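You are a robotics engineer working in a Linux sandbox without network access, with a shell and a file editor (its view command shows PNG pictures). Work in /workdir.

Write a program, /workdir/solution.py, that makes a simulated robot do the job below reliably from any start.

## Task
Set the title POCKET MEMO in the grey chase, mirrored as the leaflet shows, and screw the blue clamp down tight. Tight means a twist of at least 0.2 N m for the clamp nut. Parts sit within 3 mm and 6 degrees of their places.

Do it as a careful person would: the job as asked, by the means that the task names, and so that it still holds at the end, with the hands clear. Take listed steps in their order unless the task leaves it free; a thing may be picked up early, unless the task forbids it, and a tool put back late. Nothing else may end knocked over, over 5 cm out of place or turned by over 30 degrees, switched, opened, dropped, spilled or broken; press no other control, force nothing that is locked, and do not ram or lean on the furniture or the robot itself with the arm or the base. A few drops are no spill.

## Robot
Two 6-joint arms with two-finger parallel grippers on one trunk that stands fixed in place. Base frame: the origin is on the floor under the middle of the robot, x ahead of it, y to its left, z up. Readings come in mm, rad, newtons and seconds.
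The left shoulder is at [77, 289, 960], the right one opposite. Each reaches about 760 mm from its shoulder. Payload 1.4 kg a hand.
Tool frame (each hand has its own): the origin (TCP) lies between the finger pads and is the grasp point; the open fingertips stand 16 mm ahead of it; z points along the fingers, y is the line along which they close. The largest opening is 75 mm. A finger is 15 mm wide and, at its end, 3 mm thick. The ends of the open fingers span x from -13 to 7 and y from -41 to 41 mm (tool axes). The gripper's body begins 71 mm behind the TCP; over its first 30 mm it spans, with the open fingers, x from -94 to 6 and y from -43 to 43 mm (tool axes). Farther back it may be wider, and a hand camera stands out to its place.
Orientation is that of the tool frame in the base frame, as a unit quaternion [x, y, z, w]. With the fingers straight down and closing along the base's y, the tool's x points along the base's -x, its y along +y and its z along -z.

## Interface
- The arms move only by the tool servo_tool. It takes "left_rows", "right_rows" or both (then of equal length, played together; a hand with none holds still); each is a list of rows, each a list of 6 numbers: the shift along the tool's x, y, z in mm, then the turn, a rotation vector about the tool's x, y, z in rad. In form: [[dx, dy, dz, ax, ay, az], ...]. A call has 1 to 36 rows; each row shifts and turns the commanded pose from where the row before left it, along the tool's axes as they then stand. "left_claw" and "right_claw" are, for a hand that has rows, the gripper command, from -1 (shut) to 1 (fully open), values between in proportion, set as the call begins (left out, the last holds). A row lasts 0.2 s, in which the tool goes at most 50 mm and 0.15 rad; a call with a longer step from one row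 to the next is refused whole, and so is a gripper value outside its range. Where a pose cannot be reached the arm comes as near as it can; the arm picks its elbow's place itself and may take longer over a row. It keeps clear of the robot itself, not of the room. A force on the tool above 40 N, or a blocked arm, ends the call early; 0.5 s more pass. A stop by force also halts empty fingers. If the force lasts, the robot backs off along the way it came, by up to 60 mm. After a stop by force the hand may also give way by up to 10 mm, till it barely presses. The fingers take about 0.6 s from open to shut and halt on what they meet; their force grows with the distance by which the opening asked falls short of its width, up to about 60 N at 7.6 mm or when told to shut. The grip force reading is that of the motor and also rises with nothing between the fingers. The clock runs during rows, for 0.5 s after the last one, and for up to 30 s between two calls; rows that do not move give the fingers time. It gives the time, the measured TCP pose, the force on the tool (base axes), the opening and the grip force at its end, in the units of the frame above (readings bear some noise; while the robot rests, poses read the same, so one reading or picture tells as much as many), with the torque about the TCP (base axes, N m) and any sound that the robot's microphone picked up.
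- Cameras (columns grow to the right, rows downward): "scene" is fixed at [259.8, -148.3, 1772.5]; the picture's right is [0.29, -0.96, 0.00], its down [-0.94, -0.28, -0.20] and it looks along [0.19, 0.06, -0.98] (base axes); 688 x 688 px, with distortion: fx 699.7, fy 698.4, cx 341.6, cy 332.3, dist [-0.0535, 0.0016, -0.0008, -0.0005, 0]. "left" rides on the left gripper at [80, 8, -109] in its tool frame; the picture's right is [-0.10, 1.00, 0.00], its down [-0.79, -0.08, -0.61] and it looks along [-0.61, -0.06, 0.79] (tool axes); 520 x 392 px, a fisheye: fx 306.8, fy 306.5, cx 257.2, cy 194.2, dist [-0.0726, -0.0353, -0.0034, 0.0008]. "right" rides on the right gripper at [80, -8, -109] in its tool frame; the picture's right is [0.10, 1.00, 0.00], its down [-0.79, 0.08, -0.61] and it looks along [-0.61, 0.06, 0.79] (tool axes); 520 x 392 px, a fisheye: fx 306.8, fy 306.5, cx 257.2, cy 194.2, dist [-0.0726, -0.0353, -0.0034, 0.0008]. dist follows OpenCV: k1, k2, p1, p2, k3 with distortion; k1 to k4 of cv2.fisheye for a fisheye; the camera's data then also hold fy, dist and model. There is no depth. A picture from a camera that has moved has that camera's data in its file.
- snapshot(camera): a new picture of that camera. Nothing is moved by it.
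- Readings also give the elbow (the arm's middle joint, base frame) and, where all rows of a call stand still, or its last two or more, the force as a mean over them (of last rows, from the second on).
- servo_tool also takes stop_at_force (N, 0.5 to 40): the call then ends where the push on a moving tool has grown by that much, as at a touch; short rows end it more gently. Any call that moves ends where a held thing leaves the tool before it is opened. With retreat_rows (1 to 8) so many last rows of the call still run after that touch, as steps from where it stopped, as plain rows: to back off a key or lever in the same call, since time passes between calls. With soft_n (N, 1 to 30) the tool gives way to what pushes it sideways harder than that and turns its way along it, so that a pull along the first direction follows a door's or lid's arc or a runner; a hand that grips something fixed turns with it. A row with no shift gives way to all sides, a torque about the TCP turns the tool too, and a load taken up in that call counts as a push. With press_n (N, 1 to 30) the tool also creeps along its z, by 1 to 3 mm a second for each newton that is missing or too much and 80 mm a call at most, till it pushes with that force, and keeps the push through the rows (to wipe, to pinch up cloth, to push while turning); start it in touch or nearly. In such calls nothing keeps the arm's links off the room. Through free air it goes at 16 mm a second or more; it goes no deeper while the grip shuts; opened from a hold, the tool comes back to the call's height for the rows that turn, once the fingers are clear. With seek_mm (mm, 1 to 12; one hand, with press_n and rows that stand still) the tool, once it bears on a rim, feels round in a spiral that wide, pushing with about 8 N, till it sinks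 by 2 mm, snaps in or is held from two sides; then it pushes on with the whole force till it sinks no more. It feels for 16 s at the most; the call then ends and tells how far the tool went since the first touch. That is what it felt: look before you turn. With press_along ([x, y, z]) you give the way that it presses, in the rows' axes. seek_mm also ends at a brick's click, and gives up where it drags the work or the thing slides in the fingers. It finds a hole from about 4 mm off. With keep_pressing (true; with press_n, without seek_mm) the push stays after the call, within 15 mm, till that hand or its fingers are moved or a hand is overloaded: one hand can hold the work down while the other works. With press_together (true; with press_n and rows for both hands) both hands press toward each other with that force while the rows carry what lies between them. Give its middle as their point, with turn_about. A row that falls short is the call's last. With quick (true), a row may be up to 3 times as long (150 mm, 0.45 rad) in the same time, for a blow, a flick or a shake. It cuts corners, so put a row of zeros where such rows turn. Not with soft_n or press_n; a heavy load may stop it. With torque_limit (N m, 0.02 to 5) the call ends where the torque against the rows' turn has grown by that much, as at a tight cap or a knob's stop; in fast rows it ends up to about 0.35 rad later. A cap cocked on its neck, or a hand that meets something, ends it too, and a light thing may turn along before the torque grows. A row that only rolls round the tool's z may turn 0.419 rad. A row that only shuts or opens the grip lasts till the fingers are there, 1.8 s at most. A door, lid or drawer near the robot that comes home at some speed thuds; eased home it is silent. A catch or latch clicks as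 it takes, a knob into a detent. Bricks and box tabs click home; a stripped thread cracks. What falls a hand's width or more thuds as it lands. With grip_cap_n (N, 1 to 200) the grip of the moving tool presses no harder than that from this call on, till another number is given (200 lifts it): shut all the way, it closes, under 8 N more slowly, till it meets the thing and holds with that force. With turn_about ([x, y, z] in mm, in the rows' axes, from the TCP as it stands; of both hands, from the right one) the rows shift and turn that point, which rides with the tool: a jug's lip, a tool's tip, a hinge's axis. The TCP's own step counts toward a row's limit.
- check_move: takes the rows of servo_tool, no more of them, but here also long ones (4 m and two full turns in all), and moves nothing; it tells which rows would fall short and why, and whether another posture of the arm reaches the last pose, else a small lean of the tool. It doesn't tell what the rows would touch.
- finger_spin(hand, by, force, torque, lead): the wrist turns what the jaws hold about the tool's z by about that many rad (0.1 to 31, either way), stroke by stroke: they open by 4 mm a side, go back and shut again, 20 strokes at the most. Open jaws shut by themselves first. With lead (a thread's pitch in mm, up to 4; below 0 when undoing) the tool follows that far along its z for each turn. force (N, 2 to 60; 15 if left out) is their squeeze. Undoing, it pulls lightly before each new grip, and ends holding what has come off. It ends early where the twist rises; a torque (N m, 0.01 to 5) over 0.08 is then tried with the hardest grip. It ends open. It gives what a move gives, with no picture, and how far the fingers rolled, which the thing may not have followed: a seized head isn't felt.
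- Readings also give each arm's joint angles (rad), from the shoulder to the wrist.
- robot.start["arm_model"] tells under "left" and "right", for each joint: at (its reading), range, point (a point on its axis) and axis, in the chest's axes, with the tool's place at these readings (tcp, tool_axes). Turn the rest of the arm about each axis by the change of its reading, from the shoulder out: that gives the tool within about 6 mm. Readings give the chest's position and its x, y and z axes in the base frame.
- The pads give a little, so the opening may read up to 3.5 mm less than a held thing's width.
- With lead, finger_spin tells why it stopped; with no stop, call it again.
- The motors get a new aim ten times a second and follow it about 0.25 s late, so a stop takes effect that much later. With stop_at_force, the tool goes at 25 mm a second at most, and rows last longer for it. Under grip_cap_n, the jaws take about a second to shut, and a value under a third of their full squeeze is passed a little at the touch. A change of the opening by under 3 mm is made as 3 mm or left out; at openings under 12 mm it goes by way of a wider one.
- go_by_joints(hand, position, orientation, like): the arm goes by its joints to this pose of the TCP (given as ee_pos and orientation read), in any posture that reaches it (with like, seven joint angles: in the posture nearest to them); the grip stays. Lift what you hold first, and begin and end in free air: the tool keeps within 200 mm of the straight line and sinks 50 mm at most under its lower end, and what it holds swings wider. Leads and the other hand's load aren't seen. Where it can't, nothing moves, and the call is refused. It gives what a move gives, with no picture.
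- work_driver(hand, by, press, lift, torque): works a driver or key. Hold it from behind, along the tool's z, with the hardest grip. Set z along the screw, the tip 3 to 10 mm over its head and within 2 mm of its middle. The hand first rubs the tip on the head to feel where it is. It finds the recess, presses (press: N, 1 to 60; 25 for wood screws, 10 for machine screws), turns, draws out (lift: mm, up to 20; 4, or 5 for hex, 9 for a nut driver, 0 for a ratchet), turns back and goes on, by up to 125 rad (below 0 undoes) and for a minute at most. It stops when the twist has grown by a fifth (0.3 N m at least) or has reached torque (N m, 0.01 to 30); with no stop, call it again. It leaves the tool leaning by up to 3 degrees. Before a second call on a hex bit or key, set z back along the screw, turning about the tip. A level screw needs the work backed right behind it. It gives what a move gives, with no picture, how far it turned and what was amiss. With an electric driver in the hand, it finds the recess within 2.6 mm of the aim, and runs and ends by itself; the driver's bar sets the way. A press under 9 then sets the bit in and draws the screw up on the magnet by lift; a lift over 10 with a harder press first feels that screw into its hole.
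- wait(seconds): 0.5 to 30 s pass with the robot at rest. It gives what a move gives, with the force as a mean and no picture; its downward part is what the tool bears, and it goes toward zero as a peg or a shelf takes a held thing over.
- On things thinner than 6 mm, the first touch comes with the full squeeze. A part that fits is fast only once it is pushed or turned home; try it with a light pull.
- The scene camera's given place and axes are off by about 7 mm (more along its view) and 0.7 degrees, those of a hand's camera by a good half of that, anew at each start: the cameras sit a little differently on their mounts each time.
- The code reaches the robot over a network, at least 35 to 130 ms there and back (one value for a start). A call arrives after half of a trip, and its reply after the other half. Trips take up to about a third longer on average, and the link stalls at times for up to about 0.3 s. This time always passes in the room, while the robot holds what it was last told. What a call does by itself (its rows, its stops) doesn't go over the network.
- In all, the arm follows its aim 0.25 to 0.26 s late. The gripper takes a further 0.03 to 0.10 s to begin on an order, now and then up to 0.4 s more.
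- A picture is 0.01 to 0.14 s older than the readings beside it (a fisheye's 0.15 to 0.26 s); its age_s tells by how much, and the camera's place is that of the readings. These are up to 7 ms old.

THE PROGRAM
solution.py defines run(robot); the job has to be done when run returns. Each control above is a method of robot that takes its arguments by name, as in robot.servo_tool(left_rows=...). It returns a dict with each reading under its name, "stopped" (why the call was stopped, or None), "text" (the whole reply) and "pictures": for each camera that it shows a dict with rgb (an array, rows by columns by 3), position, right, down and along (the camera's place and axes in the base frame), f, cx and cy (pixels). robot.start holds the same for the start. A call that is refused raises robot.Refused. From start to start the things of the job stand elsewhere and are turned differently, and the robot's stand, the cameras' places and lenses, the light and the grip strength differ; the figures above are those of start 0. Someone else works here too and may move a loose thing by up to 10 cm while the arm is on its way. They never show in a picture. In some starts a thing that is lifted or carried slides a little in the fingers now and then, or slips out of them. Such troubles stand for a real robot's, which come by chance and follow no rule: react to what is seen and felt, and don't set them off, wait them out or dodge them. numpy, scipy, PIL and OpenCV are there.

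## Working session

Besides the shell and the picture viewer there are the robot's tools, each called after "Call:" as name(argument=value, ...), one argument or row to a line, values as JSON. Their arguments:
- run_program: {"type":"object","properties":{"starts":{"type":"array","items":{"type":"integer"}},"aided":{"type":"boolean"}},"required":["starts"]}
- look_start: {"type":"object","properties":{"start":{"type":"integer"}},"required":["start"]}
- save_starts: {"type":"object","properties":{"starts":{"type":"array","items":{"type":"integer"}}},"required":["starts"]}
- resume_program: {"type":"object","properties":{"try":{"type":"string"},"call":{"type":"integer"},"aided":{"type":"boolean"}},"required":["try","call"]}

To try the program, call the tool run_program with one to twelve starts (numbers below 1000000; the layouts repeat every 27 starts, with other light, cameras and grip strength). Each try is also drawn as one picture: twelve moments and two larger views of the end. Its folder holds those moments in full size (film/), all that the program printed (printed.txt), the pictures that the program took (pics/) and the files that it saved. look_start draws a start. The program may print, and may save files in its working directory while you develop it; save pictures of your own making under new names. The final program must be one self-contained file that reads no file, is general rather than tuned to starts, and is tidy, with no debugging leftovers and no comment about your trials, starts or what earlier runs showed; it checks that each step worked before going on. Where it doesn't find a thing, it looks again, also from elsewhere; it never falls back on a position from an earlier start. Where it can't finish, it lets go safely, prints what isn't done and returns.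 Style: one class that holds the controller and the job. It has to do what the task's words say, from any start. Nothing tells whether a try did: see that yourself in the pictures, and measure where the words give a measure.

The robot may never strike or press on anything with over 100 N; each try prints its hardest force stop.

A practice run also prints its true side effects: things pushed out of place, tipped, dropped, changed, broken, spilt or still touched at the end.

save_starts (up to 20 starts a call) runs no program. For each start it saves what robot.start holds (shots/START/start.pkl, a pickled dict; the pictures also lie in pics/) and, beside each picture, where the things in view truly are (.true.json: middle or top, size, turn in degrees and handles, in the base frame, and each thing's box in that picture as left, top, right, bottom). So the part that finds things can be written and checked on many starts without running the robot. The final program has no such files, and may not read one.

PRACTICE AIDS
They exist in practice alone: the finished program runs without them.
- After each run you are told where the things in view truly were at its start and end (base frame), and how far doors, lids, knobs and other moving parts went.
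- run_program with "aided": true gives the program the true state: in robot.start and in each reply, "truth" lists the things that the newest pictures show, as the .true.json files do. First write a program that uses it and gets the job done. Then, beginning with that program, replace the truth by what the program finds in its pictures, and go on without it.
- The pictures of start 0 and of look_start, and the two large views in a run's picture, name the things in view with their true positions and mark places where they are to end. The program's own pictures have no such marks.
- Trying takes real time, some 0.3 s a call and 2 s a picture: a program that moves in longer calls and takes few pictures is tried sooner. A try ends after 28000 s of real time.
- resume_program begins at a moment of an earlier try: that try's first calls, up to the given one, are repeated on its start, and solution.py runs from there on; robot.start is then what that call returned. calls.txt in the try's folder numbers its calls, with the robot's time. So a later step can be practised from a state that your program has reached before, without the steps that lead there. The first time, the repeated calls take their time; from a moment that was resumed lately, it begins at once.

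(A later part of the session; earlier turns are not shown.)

Call:
run_program(
  starts=[108],
  aided=true,
)

```text
start 108: the program ran to its end; ended at 363 s after 272 calls; force stops 0; side effects: none; picture: runs/011_start108/film.png
truly, at the start (base frame, mm): type chase middle [541.0, -64.0, 755.0], turned -88.0 degrees; letter p block middle [456.0, -72.0, 752.0], turned 122.0 degrees; letter o block middle [471.0, -311.0, 760.0], turned -76.0 degrees; letter c block middle [415.0, -364.0, 746.0], turned -179.0 degrees; letter k block middle [378.0, -1.0, 752.0], turned -11.0 degrees; letter e block middle [420.0, -54.0, 752.0], turned 92.0 degrees; letter t block middle [470.0, 31.0, 752.0], turned 121.0 degrees; type spacer middle [654.0, -19.0, 750.0], turned -44.0 degrees; letter m block middle [586.0, 178.0, 760.0], turned 72.0 degrees; letter e block middle [527.0, 92.0, 760.0], turned 169.0 degrees; letter m block middle [571.0, -353.0, 752.0], turned -98.0 degrees; letter o block middle [343.0, -65.0, 752.0], turned 138.0 degrees; type spacer middle [411.0, -118.0, 750.0], turned -115.0 degrees; line clamp middle [649.0, -115.0, 750.0], turned -121.0 degrees; clamp nut middle [556.0, -232.0, 755.0], turned 81.0 degrees; letter r block middle [545.0, 130.0, 760.0], turned -90.0 degrees
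truly, at the end (base frame, mm): 
Trying again: no C is in sight
Trying again: no C is in sight
Traceback (most recent call last):
  File "solution.py", line 1678, in run
    try: DEV(me)
         ~~~^^^^
  File "solution.py", line 1683, in DEV
    def DEV(me): me.work()
                 ~~~~~~~^^
  File "solution.py", line 1600, in work
    self.recover()
    ~~~~~~~~~~~~^^
  File "solution.py", line 1689, in rec
    if ST.rec > 2: raise SystemError('enough')
                   ^^^^^^^^^^^^^^^^^^^^^^^^^^^
SystemError: enough
```

```bash
cd /workdir; wc -l solution.py dev/p*.py dev/tail.py; ls runs | tail -5
```

```text
  1691 solution.py
   272 dev/p0.py
   229 dev/p1.py
   143 dev/p2.py
   219 dev/p3.py
   209 dev/p4.py
   541 dev/p5.py
     5 dev/prep.py
    70 dev/tail.py
  3379 total
009_start134
010_start138
010_start142
010_start159
011_start108
```

```bash
cd /workdir; wc runs/011_start108/dev.txt; head -c 14000 runs/011_start108/dev.txt
```

```text
  143  1868 10976 runs/011_start108/dev.txt
   52 p024 find_all chase(541.1 -64.3 752.4 y-88.2) clamp(649.1 -114.6 749.2 y-121.7) M(586.4 177.8 759.5 y72.2) R(545.2 129.8 759.4 y-90.9) E(527.0 91.8 759.7 y170.1) E(419.8 -53.4 751.6 y92.3) P(455.1 -71.7 751.6 y120.9) T(469.8 31.5 751.4 y121.2) K(377.5 -0.8 751.6 y-10.6) spacer(653.4 -19.0 749.5 y-43.7) block(416.0 -363.9 745.7 y33.4L) O(342.6 -64.7 751.3 y-42.3) spacer(411.3 -117.7 748.8 y68.4) M(571.9 -355.3 751.1 y-97.2) call 56
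   52 p024 carry_chase lift 43 to (292.2 -28.3 772.0 y-115.7 t27.0)
   52 p024  take chase right (541.1 -64.3 752.4 y-88.2 t0.4) tool (541.5 -77.3 772.0 y-88.2 t27.0) open 25 cost 3.2 call 56
   88 p025   track chase 0.41/341 (540.7 -62.8 752.6 y-88.0 t0.3) T:type cha [ 0.3 -1.2  2.4] y-88 t0
   90 p025   glide miss [2.9 2.5 1.1|0.7 -0.5 0.1]
   91 p026   track chase 0.38/383 (540.5 -62.9 752.6 y-88.1 t0.3) T:type cha [ 0.5 -1.1  2.4] y-88 t0
   93 p026   glide miss [0.1 0.6 0.6|0.3 0.2 0.0]
   94 p027   track chase 0.39/379 (540.8 -62.8 752.8 y-88.2 t0.5) T:type cha [ 0.2 -1.2  2.2] y-88 t0
   99 p027  glide miss [5.2 1.6 9.7|0.6 -1.0 -0.0] load 13.5
  101 p027  glide miss [1.7 0.5 3.1|0.3 -0.4 -0.3] load 15.8
  108 p027  glide miss [-0.9 -4.1 -5.0|-0.8 0.1 -0.4] load 16.6
  113 p027  glide miss [1.2 0.9 0.8|-0.1 0.2 0.0]
  114 p028  track chase 0.46/346 (296.2 -16.4 752.8 y-115.5 t0.3) T:type cha [ 0.8 -2.6  2.2] y-115 t0
  114 p028 set_block P ======== call 77
  114 p028  take P right (455.1 -71.7 751.6 y120.9 t0.0) tool (456.4 -73.8 768.7 y120.9 t0.0) open 32 cost 0.0 call 77
  121 p029   track P 0.71/121 (455.4 -73.0 751.3 y121.9 t0.1) T:letter p [0.6 1.  0.7] y122 t0
  124 p029   glide miss [1.3 1.2 0.7|0.1 -0.0 0.2]
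  125 p030   track P 0.63/121 (455.6 -73.3 751.0 y121.9 t0.1) T:letter p [0.4 1.3 1. ] y122 t0
  126 p030   glide miss [1.8 1.2 0.9|0.2 -0.1 -0.1]
  127 p031   track P 0.65/121 (455.6 -73.4 751.1 y122.0 t0.2) T:letter p [0.4 1.4 0.9] y122 t0
  129 p031   glide miss [0.9 0.6 1.4|0.2 -0.2 -0.1]
  130 p032   track P 0.60/121 (455.5 -73.4 751.1 y122.8 t0.1) T:letter p [0.5 1.4 0.9] y122 t0
  131 p032   glide miss [-1.8 -0.2 0.3|-0.2 0.4 0.1]
  132 p033   track P 0.63/121 (456.7 -73.3 751.3 y122.2 t0.2) T:letter p [-0.7  1.3  0.7] y122 t0
  135 p033  glide miss [2.0 0.7 5.0|0.3 -0.6 -0.2]
  136 p034  check_grip 0.64/71 w15.6 at [ 2.8  0.1 16.5] pitch -0.4 T:letter p [-0.9  1.   0.4] y123 t1
  142 p035  check_grip 0.71/72 w15.6 at [ 2.7  0.2 16.8] pitch -0.3 T:letter p [ 0.7 -2.5  0.7] y-116 t0
  142 p035  track chase 0.45/313 (296.9 -15.7 752.0 y-115.6 t0.3) T:type cha [ 0.1 -3.3  3. ] y-115 t0
  144 p035   glide miss [0.5 -0.3 2.7|0.3 -0.2 -0.1]
  144 p035  sink by 16.9 short -2.7
  146 p036  check_grip 0.66/72 w15.6 at [ 2.7  0.2 17. ] pitch -0.5 T:letter p [ 0.2 -2.9  2.1] y-116 t0
  146 p036  track chase 0.43/266 (296.6 -16.0 752.4 y-115.5 t0.4) T:type cha [ 0.4 -3.   2.6] y-115 t0
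  147 p036  glide miss [-0.8 -1.1 0.4|-0.2 0.2 0.0]
  149 p037  check_grip 0.70/72 w15.6 at [ 2.6  0.2 17.1] pitch -0.6 T:letter p [-0.2 -2.5  0.8] y-116 t1
  149 p037  track chase 0.42/287 (297.3 -16.0 752.4 y-115.8 t0.3) T:type cha [-0.3 -3.   2.6] y-115 t0
  149 p037  trim [ 0.7 -0.3] -0.4
  152 p038  check_grip 0.68/73 w15.6 at [ 2.5  0.3 17.3] pitch -0.7 T:letter p [-0.  -2.8  1.4] y-116 t1
  152 p038  track chase 0.44/265 (297.5 -15.8 752.3 y-115.5 t0.4) T:type cha [-0.5 -3.2  2.7] y-115 t0
  154 p038   glide miss [1.0 1.5 -0.1|0.4 -0.3 0.1]
  154 p038  sink by 14.2 short 0.1
  156 p038  glide miss [-2.1 -3.9 -0.7|-0.6 0.6 0.0]
  159 p038  glide miss [0.1 0.9 0.1|-0.1 0.2 0.0]
  160 p039   track chase 0.49/300 (297.1 -16.2 752.4 y-115.7 t0.5) T:type cha [-0.1 -2.8  2.6] y-115 t0
  160 p039   track P 0.54/109 (284.4 -79.2 763.9 y-114.5 t0.1) T:letter p [ 0.6 -2.8  2.1] y-116 t0
  160 p039  confirm P OFF [-3.2 0.2 0.5|-0.2 -0.5 1.2]
  160 p039 set_block O ======== call 116
  160 p039  take O right (342.6 -64.7 751.3 y137.7 t0.0) tool (343.7 -65.7 768.4 y137.7 t0.0) open 32 cost 0.0 call 116
  165 p040   track O 0.61/125 (342.6 -65.3 751.2 y138.6 t0.1) T:letter o [0.4 0.3 0.8] y138 t0
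  168 p040   glide miss [0.7 0.6 2.0|0.2 -0.1 0.3]
  169 p041   track O 0.49/125 (342.9 -65.3 751.3 y138.5 t0.3) T:letter o [0.1 0.3 0.7] y138 t0
  170 p041   glide miss [0.1 0.6 0.3|0.1 -0.0 -0.1]
  171 p042   track O 0.60/125 (343.4 -65.5 751.3 y138.6 t0.3) T:letter o [-0.4  0.5  0.7] y138 t0
  174 p042  glide miss [0.5 0.6 1.7|0.1 -0.3 0.1]
  176 p043  check_grip 0.61/70 w15.8 at [ 1.4  0.1 16.7] pitch -0.6 T:letter o [-0.7  0.6 -0.2] y138 t0
  182 p044  check_grip 0.64/71 w15.8 at [ 1.3  0.2 17. ] pitch -0.7 T:letter o [ 0.9 -1.8  1.5] y-116 t1
  182 p044  track chase 0.43/302 (297.0 -16.3 752.3 y-115.7 t0.3) T:type cha [-0.  -2.7  2.7] y-115 t0
  184 p044  glide miss [0.1 -0.8 -0.2|-0.1 -0.0 0.0]
  185 p045  check_grip 0.63/71 w15.8 at [ 1.1  0.2 17.2] pitch -0.7 T:letter o [ 1.2 -2.7  0.3] y-116 t1
  185 p045  track chase 0.36/307 (297.6 -13.6 752.3 y-115.4 t0.5) T:type cha [-0.6 -5.4  2.7] y-115 t0
  185 p045  trim [1.3 1.2] 0.4
  187 p046  check_grip 0.61/70 w15.8 at [ 1.1  0.3 17.3] pitch -0.7 T:letter o [ 0.5 -3.2  1.1] y-116 t1
  187 p046  track chase 0.46/315 (296.9 -15.2 752.2 y-115.4 t0.3) T:type cha [ 0.1 -3.8  2.8] y-115 t0
  187 p046  trim [-1.4 -3. ] 0.3
  190 p047  check_grip 0.65/70 w15.8 at [ 1.   0.3 17.4] pitch -0.7 T:letter o [ 0.8 -2.   0.5] y-116 t1
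  190 p047  track chase 0.44/346 (296.6 -16.1 752.3 y-115.7 t0.2) T:type cha [ 0.4 -2.9  2.7] y-115 t0
  190 p047  trim [-1.3 -2.7] -0.1
  193 p048  check_grip 0.63/70 w15.8 at [ 0.9  0.3 17.7] pitch -0.9 T:letter o [ 0.7 -1.9  1.2] y-116 t1
  193 p048  track chase 0.43/312 (296.2 -16.2 752.5 y-115.3 t0.2) T:type cha [ 0.8 -2.8  2.5] y-115 t0
  193 p048  trim [-1.6 -1.7] 0.4
  196 p049  check_grip 0.67/70 w15.8 at [ 0.8  0.3 17.8] pitch -0.9 T:letter o [ 0.7 -2.9  0.7] y-115 t0
  196 p049  track chase 0.45/339 (296.3 -16.2 752.7 y-115.6 t0.1) T:type cha [ 0.7 -2.8  2.3] y-115 t0
  198 p049   glide miss [0.1 0.0 1.5|-0.1 0.1 -0.1]
  198 p049  sink by 18.2 short -1.5
  199 p050  check_grip 0.44/69 w15.8 at [-0.3  0.5 17.8] pitch 3.5 T:letter o [ 0.4 -4.3  1.7] y-115 t1
  199 p050  track chase 0.45/281 (296.4 -16.1 752.4 y-115.5 t0.2) T:type cha [ 0.6 -2.9  2.6] y-115 t0
  199 p050  trim [-1.2 -2.6] -0.3
  202 p051  check_grip 0.43/69 w15.8 at [-0.2  0.5 18.1] pitch 2.7 T:letter o [ 0.3 -3.2  1.7] y-116 t0
  202 p051  track chase 0.43/277 (295.9 -16.7 752.3 y-115.4 t0.1) T:type cha [ 1.1 -2.3  2.7] y-115 t0
  203 p051  glide miss [0.8 -1.0 0.7|-0.2 0.2 -0.1]
  204 p052  check_grip 0.60/70 w15.8 at [-0.1  0.6 19.4] pitch -1.3 T:letter o [ 0.9 -3.2  3.3] y-115 t3
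  204 p052  track chase 0.46/279 (295.8 -17.0 752.4 y-115.3 t0.1) T:type cha [ 1.2 -2.   2.6] y-115 t0
  204 p052  trim [ 1.7 -0.8] 0.2
  207 p053  check_grip 0.56/70 w15.8 at [-0.   0.6 19.4] pitch -1.4 T:letter o [-0.2 -3.6  3.5] y-115 t3
  207 p053  track chase 0.33/286 (295.8 -18.2 752.2 y-115.2 t0.2) T:type cha [ 1.2 -0.8  2.8] y-115 t0
  208 p053  glide miss [0.7 -1.5 -0.2|0.2 0.2 -0.2]
  209 p054  check_grip 0.62/70 w15.8 at [-0.3  0.6 19.5] pitch -0.7 T:letter o [-0.1 -3.7  3.4] y-115 t1
  209 p054  track chase 0.42/281 (297.5 -16.2 752.3 y-115.8 t0.3) T:type cha [-0.5 -2.8  2.7] y-115 t0
  209 p054  trim [ 1.4 -0.7] -0.6
  212 p055  check_grip 0.56/69 w15.8 at [-0.3  0.6 18.6] pitch 2.0 T:letter o [-0.4 -3.6  2.4] y-116 t2
  212 p055  track chase 0.43/280 (297.5 -16.4 752.3 y-115.7 t0.4) T:type cha [-0.5 -2.6  2.7] y-115 t0
  214 p055   glide miss [0.8 1.4 1.0|0.3 -0.2 0.2]
  214 p055  sink by 14.8 short -1.0
  216 p055  glide miss [-1.7 -3.4 -0.7|-0.5 0.5 0.0]
  219 p055  glide miss [0.2 0.7 -0.8|-0.0 0.3 0.0]
  220 p056   track chase 0.49/317 (297.3 -16.3 752.7 y-115.9 t0.4) T:type cha [-0.3 -2.7  2.3] y-115 t0
  220 p056   track O 0.56/107 (289.2 -69.5 764.2 y-116.7 t0.1) T:letter o [-0.2 -2.5  1.8] y-116 t0
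  220 p056  confirm O OFF [-1.1 0.2 0.3|-0.3 -0.5 -0.8]
  220 p056 set_block C ======== call 172
  228 p057   track block 0.61/75 (414.7 -365.9 746.5 y-62.6 t89.9) T:letter c [ 0.3  1.9 -0.5] y-179 t90
  237 p058   track block 0.69/77 (414.9 -363.9 746.4 y146.3 t89.9) T:letter c [ 0.1 -0.1 -0.4] y-179 t90
  237 p058   take block right (414.9 -363.9 746.4 y146.3 t89.9) tool (415.0 -356.9 762.3 y97.0 t39.0) open 38 cost 11.8 call 180
  248 p059    track block 0.60/75 (415.4 -364.8 746.1 y42.7 t89.9) T:letter c [-0.4  0.8 -0.1] y-179 t90
  250 p059    glide miss [-0.2 -1.7 2.5|-0.4 -0.1 0.1]
  251 p060    track block 0.44/75 (415.1 -365.3 746.4 y-73.4 t90.0) T:letter c [-0.1  1.3 -0.4] y-179 t90
  252 p060    glide miss [-0.1 -2.0 2.3|-0.4 -0.2 -0.1]
  254 p061    track block 0.52/75 (414.6 -365.3 746.7 y-105.3 t89.7) T:letter c [ 0.4  1.3 -0.7] y-179 t90
  255 p061    glide miss [-0.7 -0.8 0.4|-0.2 -0.1 0.3]
  256 p062    track block 0.50/75 (415.7 -365.1 746.8 y-97.2 t89.8) T:letter c [-0.7  1.1 -0.8] y-179 t90
  260 p062   glide miss [0.0 -0.0 1.1|0.0 -0.4 0.0]
  261 p063   check_grip 0.75/37 w15.6 at [ 4.4 -0.  17.2] pitch 51.0 T:letter c [ 0.7 -0.4 -1. ] y-153 t89
  261 p063   put (300.3 -238.2 763.2 y111.8 t39.0)
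  267 p064    check_grip 0.64/37 w15.6 at [ 3.7 -0.  18.6] pitch 51.8 T:letter c [0.9 0.9 1.2] y113 t167
  269 p064    glide miss [-1.0 0.4 0.2|0.3 0.1 -0.0]
  272 p064    glide miss [1.1 -0.2 0.0|-0.0 0.1 -0.1]
  274 p065    track block 0.66/43 (296.8 -227.6 751.5 y112.5 t0.0)
  274 p065  identify block
  280 p066   track block 0.79/63 (297.9 -225.5 751.8 y112.6 t0.1)
  280 p066  identify R
  280 p066  TROUBLE no C is in sight lastfit 0.79/63
  283 p066 glide miss [-1.8 -0.5 -2.4|-0.1 0.7 -0.3]
  336 p090 find_all chase(296.7 -17.6 752.8 y-115.5) clamp(649.0 -114.6 748.4 y-121.2) E(419.2 -53.1 751.5 y91.8) E(526.5 92.1 759.5 y170.2) M(585.8 177.7 759.6 y72.1) R(544.7 130.0 759.3 y-90.4) T(469.2 31.7 751.3 y120.8) O(471.3 -312.5 759.4 y-74.9) F(434.4 -310.5 759.3 y-96.4) K(377.1 -0.7 751.6 y-11.5) spacer(653.2 -18.6 749.2 y-45.6) spacer(410.1 -117.4 749.0 y65.8) M(572.8 -354.6 750.2 y-97.1) block(296.1 -224.9 752.8 y-70.2) nut(555.3 -233.0 755.4 y0.0) call 267
  336 p090 set_block C ======== call 267
  363 p091   track block 0.73/75 (298.2 -227.4 751.8 y-67.8 t0.2)
  363 p091  identify R
  363 p091  TROUBLE no C is in sight lastfit 0.73/75
  363 p091 Traceback (most recent call last):
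  File "solution.py", line 1678, in run
    try: DEV(me)
         ~~~^^^^
  File "solution.py", line 1683, in DEV
    def DEV(me): me.work()
                 ~~~~~~~^^
  File "solution.py", line 1600, in work
    self.recover()
    ~~~~~~~~~~~~^^
  File "solution.py", line 1689, in rec
    if ST.rec > 2: raise SystemError('enough')
                   ^^^^^^^^^^^^^^^^^^^^^^^^^^^
SystemError: enough

  363 p091 END real 352 s cpu 50 calls 272 [array([[ -8., -22., -16., -10., -10., -13.],
       [  8.,  22.,  16.,  10.,  10.,  13.]]), array([[ -8., -20., -25.,  -9., -10., -13.],
       [  8.,  21.,   7.,  18.,  10.,  14.]])]
```

```bash
cd /workdir/dev; cat p0.py p1.py
```

```text
"""Sets the title POCKET MEMO in the chase and screws the clamp down.

Lengths are in mm, angles in rad, poses are 4 x 4 matrices in the base frame.
"""
from types import SimpleNamespace as Record

import cv2
import numpy as np
from numpy import pi, radians
from numpy.linalg import inv, norm
from scipy import ndimage
from scipy.spatial.transform import Rotation

# ---------------------------------------------------------------- geometry

X, Y, Z = np.eye(3)


def rot(vector):
    """Rotation matrices of one or many rotation vectors."""
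    vector = np.asarray(vector, float)
    return Rotation.from_rotvec(vector.reshape(-1, 3)).as_matrix().reshape(vector.shape + (3,))


def about(axis, angle):
    return rot(np.multiply.outer(angle, axis))


def frame(R=np.eye(3), p=(0, 0, 0)):
    p = np.asarray(p, float)
    T = np.zeros(np.broadcast_shapes(R.shape[:-2], p.shape[:-1]) + (4, 4))
    T[..., :3, :3], T[..., :3, 3], T[..., 3, 3] = R, p, 1
    return T


def carry(T, points):
    """Points of a frame, given in its parent; many frames give many sets of points."""
    return np.asarray(points) @ np.swapaxes(T[..., :3, :3], -1, -2) + (T[..., None, :3, 3] if T.ndim > 2 else T[:3, 3])


def nudged(T, step):
    """The pose shifted, and turned about its own origin, along the parent's axes."""
    step = np.asarray(step, float)
    return frame(rot(step[..., 3:]) @ T[..., :3, :3], T[..., :3, 3] + step[..., :3])


def between(A, B):
    """The step that nudges A to B."""
    R = B[..., :3, :3] @ np.swapaxes(A[..., :3, :3], -1, -2)
    turn = Rotation.from_matrix(R.reshape(-1, 3, 3)).as_rotvec().reshape(R.shape[:-1])
    return np.concatenate([B[..., :3, 3] - A[..., :3, 3], turn], -1)


def shifted(T, shift):
    return frame(T[..., :3, :3], T[..., :3, 3] + shift)


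def heading(vector):
    return np.arctan2(vector[..., 1], vector[..., 0])


def wrapped(angle, period=2 * pi):
    return (angle + period / 2) % period - period / 2


def grid(*axes):
    return np.stack(np.meshgrid(*axes, indexing='ij'), -1).astype(float)


def span(half, step):
    return np.arange(-round(half / step), round(half / step) + 1) * step


# ---------------------------------------------------------------- the arms

SIDE = {'left': 1, 'right': -1}
SHOULDER = {hand: np.array([60., 300 * side, 960]) for hand, side in SIDE.items()}
UPPER_ARM, FOREARM, ELBOW_BEND, WRIST, TCP = 264, 252.24, .2401, 74, np.array([44, 0, 166.25])
DOWN = np.diag([-1., 1, -1])
LOWEST = np.array([-2.5, -1.53, .27, -1.53, -1.53, -2.055])
HIGHEST = np.array([2.5, 2.05, 3.05, 1.53, 1.53, 2.055])
STIFFNESS = np.array([80, 80, 80, 10, 10, 10]) * 1e3    # N mm / rad
FRICTION = np.array([6, 22, 16, 10, 8, 10]) * 1e-3      # how far a joint trails its command
PLAY = np.array([2.2, 0, 0, 0, 1.8, 2.8]) * 1e-3        # lost at each change of direction, unseen by the readings
SLACK = np.array([1.6, 1.5, 1.2, 2.7, 1.7, 2.2]) * 1e-3  # what remains unknown of a joint in any one posture


def forward(hand, q):
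    """Tool pose for the joints: swing, shoulder, elbow, wrist pitch, wrist yaw, roll."""
    swing, shoulder, elbow, pitch, yaw, roll = np.moveaxis(q, -1, 0)
    links = ((UPPER_ARM, shoulder), (FOREARM, shoulder + elbow - ELBOW_BEND), (WRIST, shoulder + elbow + pitch))
    out = 20 + sum(length * np.sin(angle) for length, angle in links)
    up = sum(length * np.cos(angle) for length, angle in links)
    R = about(Z, swing) @ about(Y, links[2][1] - pi) @ about(X, yaw) @ about(Z, roll) @ DOWN
    return frame(R, SHOULDER[hand] + np.stack([out * np.cos(swing), out * np.sin(swing), up], -1) + R @ TCP)


def inverse(hand, T):
    """Joints for a tool pose; out of reach the elbow comes out beyond its limit."""
    R = T[..., :3, :3]
    wrist = T[..., :3, 3] - R @ TCP - SHOULDER[hand]
    swing = heading(wrist)
    M = about(Z, -swing) @ R @ DOWN
    tilt = pi + np.arctan2(M[..., 0, 2], M[..., 2, 2])
    out = norm(wrist[..., :2], axis=-1) - 20 - WRIST * np.sin(tilt)
    up = wrist[..., 2] - WRIST * np.cos(tilt)
    cosine = (out ** 2 + up ** 2 - UPPER_ARM ** 2 - FOREARM ** 2) / (2 * UPPER_ARM * FOREARM)
    bend = np.arccos(np.clip(cosine, -1, 1))
    shoulder = np.arctan2(out, up) - np.arctan2(FOREARM * np.sin(bend), UPPER_ARM + FOREARM * np.cos(bend))
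    elbow = bend + ELBOW_BEND - np.maximum(cosine - 1, 0)
    return np.stack([swing, shoulder, elbow, tilt - shoulder - elbow, -np.arcsin(np.clip(M[..., 1, 2], -1, 1)),
                     np.arctan2(M[..., 1, 0], M[..., 1, 1])], -1)


def leeway(q):
    """How far the joints stay from their limits."""
    return np.minimum(q - LOWEST, HIGHEST - q).min(-1)


def jacobian(hand, q):
    return between(forward(hand, q), forward(hand, q + 1e-4 * np.eye(6))).T / 1e-4


def tool_axes(yaw, pitch=0.):
    """Fingers down, the camera behind them as seen along yaw; pitch swings the fingertips ahead."""
    return about(Z, yaw) @ about(Y, -np.asarray(pitch)) @ DOWN


# ---------------------------------------------------------------- the parts

TABLE, BOARD = 740., 8.
DEPTH, TYPE_HEIGHT, STROKE, CAP = 17., 23., 2.6, 6.5
WIDTH = dict(P=12, O=14, C=13, K=13, E=12, T=12, M=16, R=12, F=11, spacer=9)


def arc(x, y, radius, start, end):
    return [(x + radius * np.cos(a), y + radius * np.sin(a)) for a in radians(np.linspace(start, end, 17))]


GLYPHS = dict(  # half width and strokes of the mirrored faces
    P=(5.3, [[(4, -7), (4, 7)], [(4, 5.2)] + arc(-1.05, 2.25, 2.95, 90, 270) + [(4, -.7)]]),
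    O=(6.5, [arc(0, 0, 5.2, 0, 360)]),
    C=(5.6, [arc(-.9, 0, 5.2, -125, 125)]),
    K=(6.2, [[(4.8, -7), (4.8, 7)], [(3.8, -1.3), (-5, 7)], [(.5, 1), (-5.6, -7)]]),
    E=(5.15, [[(3.85, -7), (3.85, 7)], [(4, 5.2), (-6, 5.2)], [(4, 0), (-2.9, 0)], [(4, -5.2), (-6, -5.2)]]),
    T=(5.5, [[(0, -7), (0, 5)], [(-6, 5.2), (6, 5.2)]]),
    M=(7.3, [[(-6, -7), (-6, 7)], [(6, -7), (6, 7)], [(-5.6, 7), (0, -3.2), (5.6, 7)]]),
    R=(5.5, [[(4.2, -7), (4.2, 7)], [(4, 5.2)] + arc(-1.25, 2.25, 2.95, 90, 270) + [(4, -.7)],
             [(-.6, -1), (-4.6, -7)]]),
    F=(4.85, [[(3.55, -7), (3.55, 7)], [(4, 5.2), (-6, 5.2)], [(4, -.2), (-2.7, -.2)]]))


def glyph_image(letter, scale=10):
    """The glyph on a 24 mm square, indexed by x and y."""
    half, strokes = GLYPHS[letter]
    image = np.zeros((24 * scale + 1,) * 2, np.uint8)
    for stroke in strokes:
        corners = np.round((np.array(stroke)[:, ::-1] + 12) * scale).astype(np.int32)
        cv2.polylines(image, [corners], False, 1, round(STROKE * scale) - 1)
    return image * (abs(grid(*[span(12, 1 / scale)] * 2)) <= (half, CAP)).all(-1).astype(np.float32)


def glyph_bank(yaws):
    """Sample points, and for each letter and yaw the weights and the normalised pattern there."""
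    points = grid(span(10, 1), span(10, 1), [0]).reshape(-1, 3)
    points = points[norm(points, axis=1) < 10.1]
    local = (points @ about(Z, yaws))[..., :2]
    weights, patterns = [], []
    for letter in GLYPHS:
        image = cv2.GaussianBlur(glyph_image(letter), (0, 0), 7)
        pattern = ndimage.map_coordinates(image, np.moveaxis((local + 12) * 10, -1, 0), order=1)
        weight = np.clip((np.array([WIDTH[letter], DEPTH]) / 2 + .3 - abs(local)).min(-1), .04, 1)
        weight /= weight.sum(1, keepdims=True)
        pattern -= (weight * pattern).sum(1, keepdims=True)
        weights.append(weight)
        patterns.append(weight * pattern / np.sqrt((weight * pattern ** 2).sum(1, keepdims=True)))
    return Record(points=points, yaws=yaws, weights=np.float32(weights), patterns=np.float32(patterns))


BANK = glyph_bank(radians(np.arange(0, 360, 7.5)))


def glyph_match(samples):
    """Correlation and contrast of sampled brightness with every letter at every yaw."""
    weights, patterns = (a.reshape(-1, a.shape[-1]).T for a in (BANK.weights, BANK.patterns))
    samples = samples - samples.mean(-1, keepdims=True)
    spread = np.sqrt(np.maximum(samples ** 2 @ weights - (samples @ weights) ** 2, 0) + 4)
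    shape = samples.shape[:-1] + BANK.weights.shape[:2]
    return (samples @ patterns / spread).reshape(shape), spread.reshape(shape)


# ---------------------------------------------------------------- pictures

FINGER = np.array([[5.5, 2.5, 16], [-8, 2.5, 16], [6.5, 7, -13], [-28, 7, -13], [6.5, 23, -51], [-62, 23, -51],
                   [6.5, 23, -70], [-94, 23, -70]])    # outer corners of a finger's cross sections
CORNER, CELLS = np.array([170., -640.]), (600, 1280)   # the mapped part of the table, 1 mm a cell


def lens(view, angle):
    k, square = view.dist, angle * angle
    return angle * (1 + square * (k[0] + square * (k[1] + square * (k[2] + square * k[3]))))


def project(view, points, T=None):
    """Pixels of points given in the base frame, or in the frame T."""
    points = carry(inv(view.pose) if T is None else inv(view.pose) @ T, points)
    radius = np.hypot(points[..., 0], points[..., 1]) + 1e-9
    scale = lens(view, np.minimum(np.arctan2(radius, points[..., 2]), 1.25)) / radius
    return points[..., :2] * scale[..., None] * view.focal + view.centre


def sample(image, pixels, border=cv2.BORDER_REPLICATE):
    places = np.float32(pixels).reshape(-1, pixels.shape[-2], 2)
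    return cv2.remap(image, places, None, cv2.INTER_LINEAR, borderMode=border).reshape(pixels.shape[:-1] + image.shape[2:])


def clear(view, pixels):
    """Whether these pixels show the room, not the fingers or the picture's rim."""
    return sample(view.free, pixels, cv2.BORDER_CONSTANT) > .5


def free_pixels(view, tool, opening, margin):
    """Mask of what the hand leaves open; tool is the tool's pose in the base frame."""
    rows, columns = view.rgb.shape[:2]
    hidden = np.zeros((rows, columns), np.uint8)
    for side in (1, -1):
        for i in (0, 2, 4):
            outer = FINGER[i:i + 4]
            corners = (np.vstack([outer, outer * (1, 0, 1)]) + Y * opening / 2) * (1, side, 1)
            cv2.fillConvexPoly(hidden, cv2.convexHull(np.int32(project(view, corners, tool).round())), 1)
    hidden[int(view.centre[1] + .26 * view.focal[1]):] = 1
    hidden = cv2.dilate(hidden, cv2.getStructuringElement(cv2.MORPH_ELLIPSE, (2 * margin + 1,) * 2))
    inside = norm((grid(range(rows), range(columns))[..., ::-1] - view.centre) / view.focal, axis=-1) < .86
    return np.float32(np.pad((inside & (hidden == 0))[2:-2, 2:-2], 2))


def from_above(view, height):
    """The picture laid flat on a level plane, and how many pixels fall on a mm there."""
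    points = grid(*[CORNER[i] + np.arange(1.5, CELLS[i], 4) for i in (0, 1)], [height])[:, :, 0]
    ray = view.pose[:3, 3] - points
    detail = view.focal[0] * ray[..., 2] / (ray ** 2).sum(-1)
    pixels, detail = (cv2.resize(np.float32(a), CELLS[::-1]) for a in (project(view, points), detail))
    return sample(view.rgb, pixels), detail * clear(view, pixels)


def peaks(image, gap, least, most):
    """Cells of the strongest local maxima."""
    cells = np.argwhere((image > least) & (image >= cv2.dilate(image, np.ones((gap, gap)))))
    return cells[np.argsort(-image[tuple(cells.T)])[:most]]


def read_letters(view, height):
    """The glyphs that face up at about this height, each as its letter, its pose from the camera and a score."""
    picture, detail = from_above(view, height)
    red = np.float32(picture[..., 0])
    strokes = cv2.morphologyEx(cv2.GaussianBlur(red, (0, 0), .6), cv2.MORPH_TOPHAT, np.ones((5, 5)))
    gaps = cv2.morphologyEx(cv2.GaussianBlur(red, (0, 0), .6), cv2.MORPH_BLACKHAT, np.ones((9, 9)))
    usable = cv2.erode(detail, np.ones((13, 13))) > .5
    busy = np.sqrt(cv2.GaussianBlur(strokes, (0, 0), 4) * cv2.GaussianBlur(gaps, (0, 0), 4)) * usable
    found = []
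    offsets = grid(span(4, 1), span(4, 1)).reshape(-1, 2)
    for cell in peaks(busy, 11, 5, 40):
        scores, _ = glyph_match(sample(red, (cell + offsets[:, None] + BANK.points[:, :2])[..., ::-1]))
        if scores.max() < .55:
            continue
        cells = cell + offsets[scores.max((1, 2)).argmax()] + offsets / 4
        scores, spread = glyph_match(sample(red, (cells[:, None] + BANK.points[:, :2])[..., ::-1]))
        best = place, letter, yaw = np.unravel_index(scores.argmax(), scores.shape)
        if scores[best] > .7 and spread[best] > 8:
            pose = frame(about(Z, BANK.yaws[yaw]), [*(CORNER + cells[place]), height])
            found.append(Record(kind=list(GLYPHS)[letter], local=inv(view.pose) @ pose, score=scores[best], view=view))
    return found


# ---------------------------------------------------------------- edge models

def inside(boxes, points):
    return ((points[:, None] > boxes[:, 0]) & (points[:, None] < boxes[:, 1])).all(2).any(1)


def creases(boxes, step):
    """Rows of point, direction, two face normals and bright side, along the edges of joined boxes."""
    rows = []
    for low, high in boxes:
        for axis in range(3):
            along, u, v = np.roll(np.eye(3), -axis, 0)
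            count = max(2, round((high - low) @ along / step))
            shares = grid((np.arange(count) + .5) / count, [0, 1], [0, 1]).reshape(-1, 3) @ [along, u, v]
            points = low + shares * (high - low)
            filled = sum(inside(boxes, points + .05 * (i * u + j * v)) for i in (-1, 1) for j in (-1, 1))
            rows += [np.r_[point, along, np.zeros(9)] for point in points[filled % 2 == 1]]
    return rows


def circle(centre, radius, step, top, side):
    """The same for a level circle, whose top and side faces look up or down, out or in."""
    outward = about(Z, np.linspace(0, 2 * pi, round(2 * pi * radius / step), endpoint=False)) @ X
    return [np.r_[centre + radius * out, np.cross(Z, out), top * Z, side * out if side else top * Z, 0, 0, 0]
            for out in outward]


def outline(letter, height):
    """The same for a glyph."""
    image = glyph_image(letter)
    slope = np.stack(np.gradient(cv2.GaussianBlur(image, (0, 0), 4)) + (0 * image,), -1)
    rows = []
    for contour in cv2.findContours(np.uint8(image), cv2.RETR_LIST, cv2.CHAIN_APPROX_NONE)[0]:
        for j, i in contour[::13, 0]:
            inward = slope[i, j] / norm(slope[i, j])
            rows.append(np.r_[i / 10 - 12, j / 10 - 12, height, np.cross(Z, inward), Z, Z, inward])
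    return rows


def shape(boxes, rows):
    boxes, rows = np.array(boxes, float), np.array(rows)
    bounds = np.array([boxes[:, 0].min(0), boxes[:, 1].max(0)])
    return Record(boxes=boxes, bounds=bounds, high=bounds[1], points=rows[:, :3],
                  along=rows[:, 3:6], faces=rows[:, 6:12].reshape(-1, 2, 3), bright=rows[:, 12:])


def block_shape(width, height, relief, letter=None):
    half = np.array([width, DEPTH - .2, height]) / 2
    body = np.array([[-half, half - relief * Z]])
    model = shape(body, creases(body, 2) + (outline(letter, height / 2) if letter else []))
    model.bounds[1] = half
    return model


RAIL, WALL, SLOT, STUD = 11.9, 71.4, 15.8, np.array([-56.5, 0, 17])    # in the chase's frame, from its floor
CHASE = np.array([[[-83, -35.9, -11.9], [83, 35.9, 0]], [[WALL, -34.4, 0], [82, 34.4, RAIL]],
                  [[-20.5, 25.3, 0], [WALL, 34.4, RAIL]], [[-20.5, -34.4, 0], [WALL, -25.3, RAIL]],
                  [[-3.4, -6.35, 0], [WALL, 6.35, RAIL]]])
CLAMP = np.array([[[20, -24, -10], [32, 24, 10]], [[-32, -13.9, -10], [20, 13.9, -5.3]]])
BOARDS = np.array([[[-77, -75, 0], [77, 75, BOARD]], [[-78, 75, 0], [78, 80, 12]], [[-78, -80, 0], [78, -75, 12]]])
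HOLE = np.array([-18., 0, -5.3])
NUT_RADIUS, NUT_HEIGHT = 12.75, 13.


def nut_shape():
    halves = np.array([[12, 4, 0], [9, 9, 0], [4, 12, 0]]) + Z * NUT_HEIGHT / 2
    return shape(np.stack([-halves, halves], 1),
                 [row for up in (1, -1) for radius, step, side in ((NUT_RADIUS, 2, 1), (3.1, 1.5, 0))
                  for row in circle(up * Z * NUT_HEIGHT / 2, radius, step, up, side)])


def fingers_shape():
    """The outline of the open fingers as their camera sees it."""
    lines = (((6.5, 2, 15), (6.5, 7, -13), Y, 14), ((6.5, 7, -13), (6.5, 20.3, -45), Y, 12),
             ((6.5, .2, 16), (-8, .2, 16), -Y, 4), ((-8, .2, 16), (-40, .2, -30), -Y, 14),
             ((6.5, .3, 13.8), (6.5, 1.5, 13.8), Z, 2))
    rows = [np.r_[point + 37.5 * Y, np.subtract(end, start) / norm(np.subtract(end, start)), np.zeros(6), bright]
            * np.tile((1, side, 1), 5) for side in (1, -1) for start, end, bright, count in lines
            for point in np.linspace(start, end, count + 2)[1:-1]]
    return shape([np.zeros((2, 3))], rows)


SHAPES = {letter: block_shape(WIDTH[letter], TYPE_HEIGHT, 1.9, letter) for letter in GLYPHS}
SHAPES.update(spacer=block_shape(WIDTH['spacer'], 20, 0), block=block_shape(13, TYPE_HEIGHT, 1.9), nut=nut_shape(),
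              chase=shape(CHASE, creases(CHASE, 3)), board=shape(BOARDS, creases(BOARDS, 7)), fingers=fingers_shape(),
              clamp=shape(CLAMP, creases(CLAMP, 2.5) + circle(HOLE, 3.3, 1.5, 1, 0)))


def blocked(boxes, eye, points):
    """Whether the boxes hide the points from the eye."""
    rays = (points - eye)[:, None] + 1e-9
    near, far = (boxes[:, 0] + .2 - eye) / rays, (boxes[:, 1] - .2 - eye) / rays
    enter, leave = np.minimum(near, far).max(2), np.maximum(near, far).min(2)
    return ((enter < leave) & (enter < 1) & (leave > 0)).any(1)


def edges_in_view(view, kind, pose, others=()):
    """Which edge points of a part show, their pixels, the edges' normals there and their bright side."""
    model = SHAPES[kind]
    eye = carry(inv(pose), view.pose[:3, 3])
    shown = (model.faces * (eye - model.points)[:, None]).sum(2).max(1) >= 0
    shown &= ~blocked(model.boxes, eye, model.points)
    for other in others:
        T = inv(other.pose) @ pose
        shown &= ~blocked(SHAPES[other.kind].boxes, carry(T, eye), carry(T, model.points))
    pixels, ahead, lighter = project(view, model.points + .1 * np.stack([0 * model.along, model.along, model.bright]), pose)
    length = norm(ahead - pixels, axis=1)
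    shown &= clear(view, pixels) & (length > .03)
    normals = (ahead - pixels)[shown, ::-1] * (-1, 1) / length[shown, None]
    return shown, pixels[shown], normals, np.sign(((lighter - pixels)[shown] * normals).sum(1))


def edge_field(view):
    """Edge strength, with the doubled direction of the gradient as its phase."""
    if view.field is None:
        smooth = cv2.GaussianBlur(view.tone, (0, 0), .7)
        gradient = (cv2.Sobel(smooth, cv2.CV_32F, 1, 0) + 1j * cv2.Sobel(smooth, cv2.CV_32F, 0, 1)) / 8
        doubled = (gradient ** 2).sum(2)
        field = doubled / (abs(doubled) + 50) * view.free
        field = np.float32(np.dstack([field.real, field.imag]))
        view.field = field - cv2.GaussianBlur(field, (0, 0), 4)
    return view.field


def sweep(views, kind, pose, turns, shifts, others=(), every=1, axis=Z):
    """Edge support for a part turned about the axis and shifted: its sum, and the points that count."""
    total, count = np.zeros((2, len(turns), len(shifts)))
    for view in views:
        for i, turn in enumerate(turns):
            turned = nudged(pose, np.r_[0, 0, 0, turn * axis])
            shown, pixels, normals, _ = edges_in_view(view, kind, turned, others)
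            if shown.sum() < 8:
                continue
            points = carry(turned, SHAPES[kind].points[shown][::every])
            pixels, normals = pixels[::every], normals[::every]
            slopes = project(view, points + np.eye(3)[:, None]) - pixels
            found = sample(edge_field(view), pixels + np.tensordot(shifts, slopes, 1), cv2.BORDER_CONSTANT)
            phase = np.stack([normals[:, 0] ** 2 - normals[:, 1] ** 2, 2 * normals.prod(1)], 1)
            total[i] += found.reshape(len(shifts), -1) @ np.float32(phase.ravel())
            count[i] += len(pixels)
    return total, count


def nearest_edges(view, pixels, normals, bright, reach):
    """Offsets along the normals to the likeliest edge, and its steepness."""
    steps = span(reach + 1, .5)
    places = pixels[:, None] + normals[:, None] * steps[:, None]
    profile = sum(sample(view.tone, places + (normals[:, None, ::-1] * (side, -side))) for side in (-1, 0, 1)) / 3
    change = profile[:, 2:] - profile[:, :-2]
    slope = np.where(bright[:, None] == 0, norm(change, axis=2), np.maximum(change.sum(2) * bright[:, None], 0) / 1.7)
    before, at, after = slope[:, :-2], slope[:, 1:-1], slope[:, 2:]
    merit = np.sqrt(at) * ((at >= before) & (at >= after)) * np.exp(-(steps[2:-2] / reach) ** 2)
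    best = np.arange(len(pixels)), merit.argmax(1)
    vertex = (before - after)[best] / np.minimum((before - 2 * at + after)[best], -1e-6) / 4
    return steps[2:-2][best[1]] + np.clip(vertex, -.5, .5), at[best] * (merit[best] > 0)


def misfit(mark, pose):
    """How far the marked edges lie from the part at this pose, and how that changes with a nudge."""
    points = carry(pose, mark.points)
    pixels = project(mark.view, points + np.array([0 * X, X, Y, Z])[:, None] * .1)
    push = ((pixels[1:] - pixels[0]) * mark.normals).sum(2).T / .1
    return ((mark.pixels - pixels[0]) * mark.normals).sum(1), np.hstack([push, np.cross(points - pose[:3, 3], push)])


def refine(views, kind, guess, spread, others=(), reaches=(3, 2, 2, 1.5)):
    """Fits a part's edges in the views; spread holds the likely nudges of the guess as its columns."""
    amounts, pose, marks = np.zeros(spread.shape[1]), guess, []
    for reach in reaches:
        marks = []
        for view in views:
            shown, pixels, normals, bright = edges_in_view(view, kind, pose, others)
            if shown.sum() >= 12:
                offsets, slope = nearest_edges(view, pixels, normals, bright, reach)
                marks.append(Record(view=view, shown=shown, points=SHAPES[kind].points[shown], normals=normals,
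                                    pixels=pixels + normals * offsets[:, None], strength=slope ** 2 / (slope ** 2 + 30)))
        if not marks:
            return Record(kind=kind, pose=guess, marks=[], score=0, count=0)
        linear, start = [misfit(mark, pose) for mark in marks], amounts
        for _ in range(4):
            matrix, vector = np.eye(len(amounts)), 0
            for mark, (gap, change) in zip(marks, linear):
                change = change @ spread
                mark.weights = mark.strength / (1 + ((gap - change @ (amounts - start)) / (.45 * reach)) ** 2) ** 2
                weighted = change.T * mark.weights * min(.7, 50 / (mark.weights.sum() + 1e-9))
                matrix, vector = matrix + weighted @ change, vector + weighted @ (gap + change @ start)
            amounts = np.linalg.solve(matrix, vector)
        pose = nudged(guess, spread @ amounts)
    weights = np.concatenate([mark.weights for mark in marks])
    return Record(kind=kind, pose=pose, marks=marks, score=weights.mean(), count=len(weights))


def loose(across, height, tilt, turn):
    """The spread of a pose: mm across and in height, degrees of tilt and of turn."""
    return np.diag([across, across, height, *radians([tilt, tilt, turn])])


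# ---------------------------------------------------------------- the hands' true places

# Likely size of an arm's errors: six joint zeros, two wrist flexes, the shoulder's place and lean.
ERRORS = np.array([.003, .003, .003, .04, .025, .03, .009, .005, 2, 2, 2, .003, .003])


def true_tool(hand, q, errors):
    """Where the tool truly is when the joints stand at q."""
    tilt = q[..., 1:4].sum(-1)
    wrist = about(Z, q[..., 0]) @ about(Y, tilt - pi)
    weight = (np.cross(Z, forward(hand, q)[..., :3, :3] @ (TCP - (35, 0, 90)))[..., None, :] @ wrist)[..., 0, :]
    loads = np.stack([(weight[..., 1] + WRIST * np.sin(tilt)) / 150, weight[..., 0] / 80], -1)
    shoulder = (np.sin(q[..., 1]) + np.sin(q[..., 1] + q[..., 2] - ELBOW_BEND) + loads[..., 0] / 2) / 2
    q = q + errors[..., :6]
    q[..., 0] -= .26 * errors[..., 4]    # the readings are zeroed at the fingertips, so wrist errors come offset
    q[..., 1] += .011 * shoulder
    q[..., 2] += .0034
    q[..., 3:5] += (errors[..., 6:8] + (.024, .012)) * loads
    place = SHOULDER[hand] + errors[..., 8:11] + 238 * errors[..., 3:4] * X - Z
    lean = rot((errors[..., 11:] - (0, .013)) @ np.eye(3)[:2])
    return frame(lean, place) @ shifted(forward(hand, q), -SHOULDER[hand])


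def solve(arm, T):
    """The joints that truly bring the arm's tool to the pose; they are beyond their limits where none do."""
    q = inverse(arm.hand, T)
    for _ in range(4):
        q = np.clip(q, LOWEST, HIGHEST)
        q = inverse(arm.hand, T @ inv(true_tool(arm.hand, q, arm.errors)) @ forward(arm.hand, q))
    return q
```

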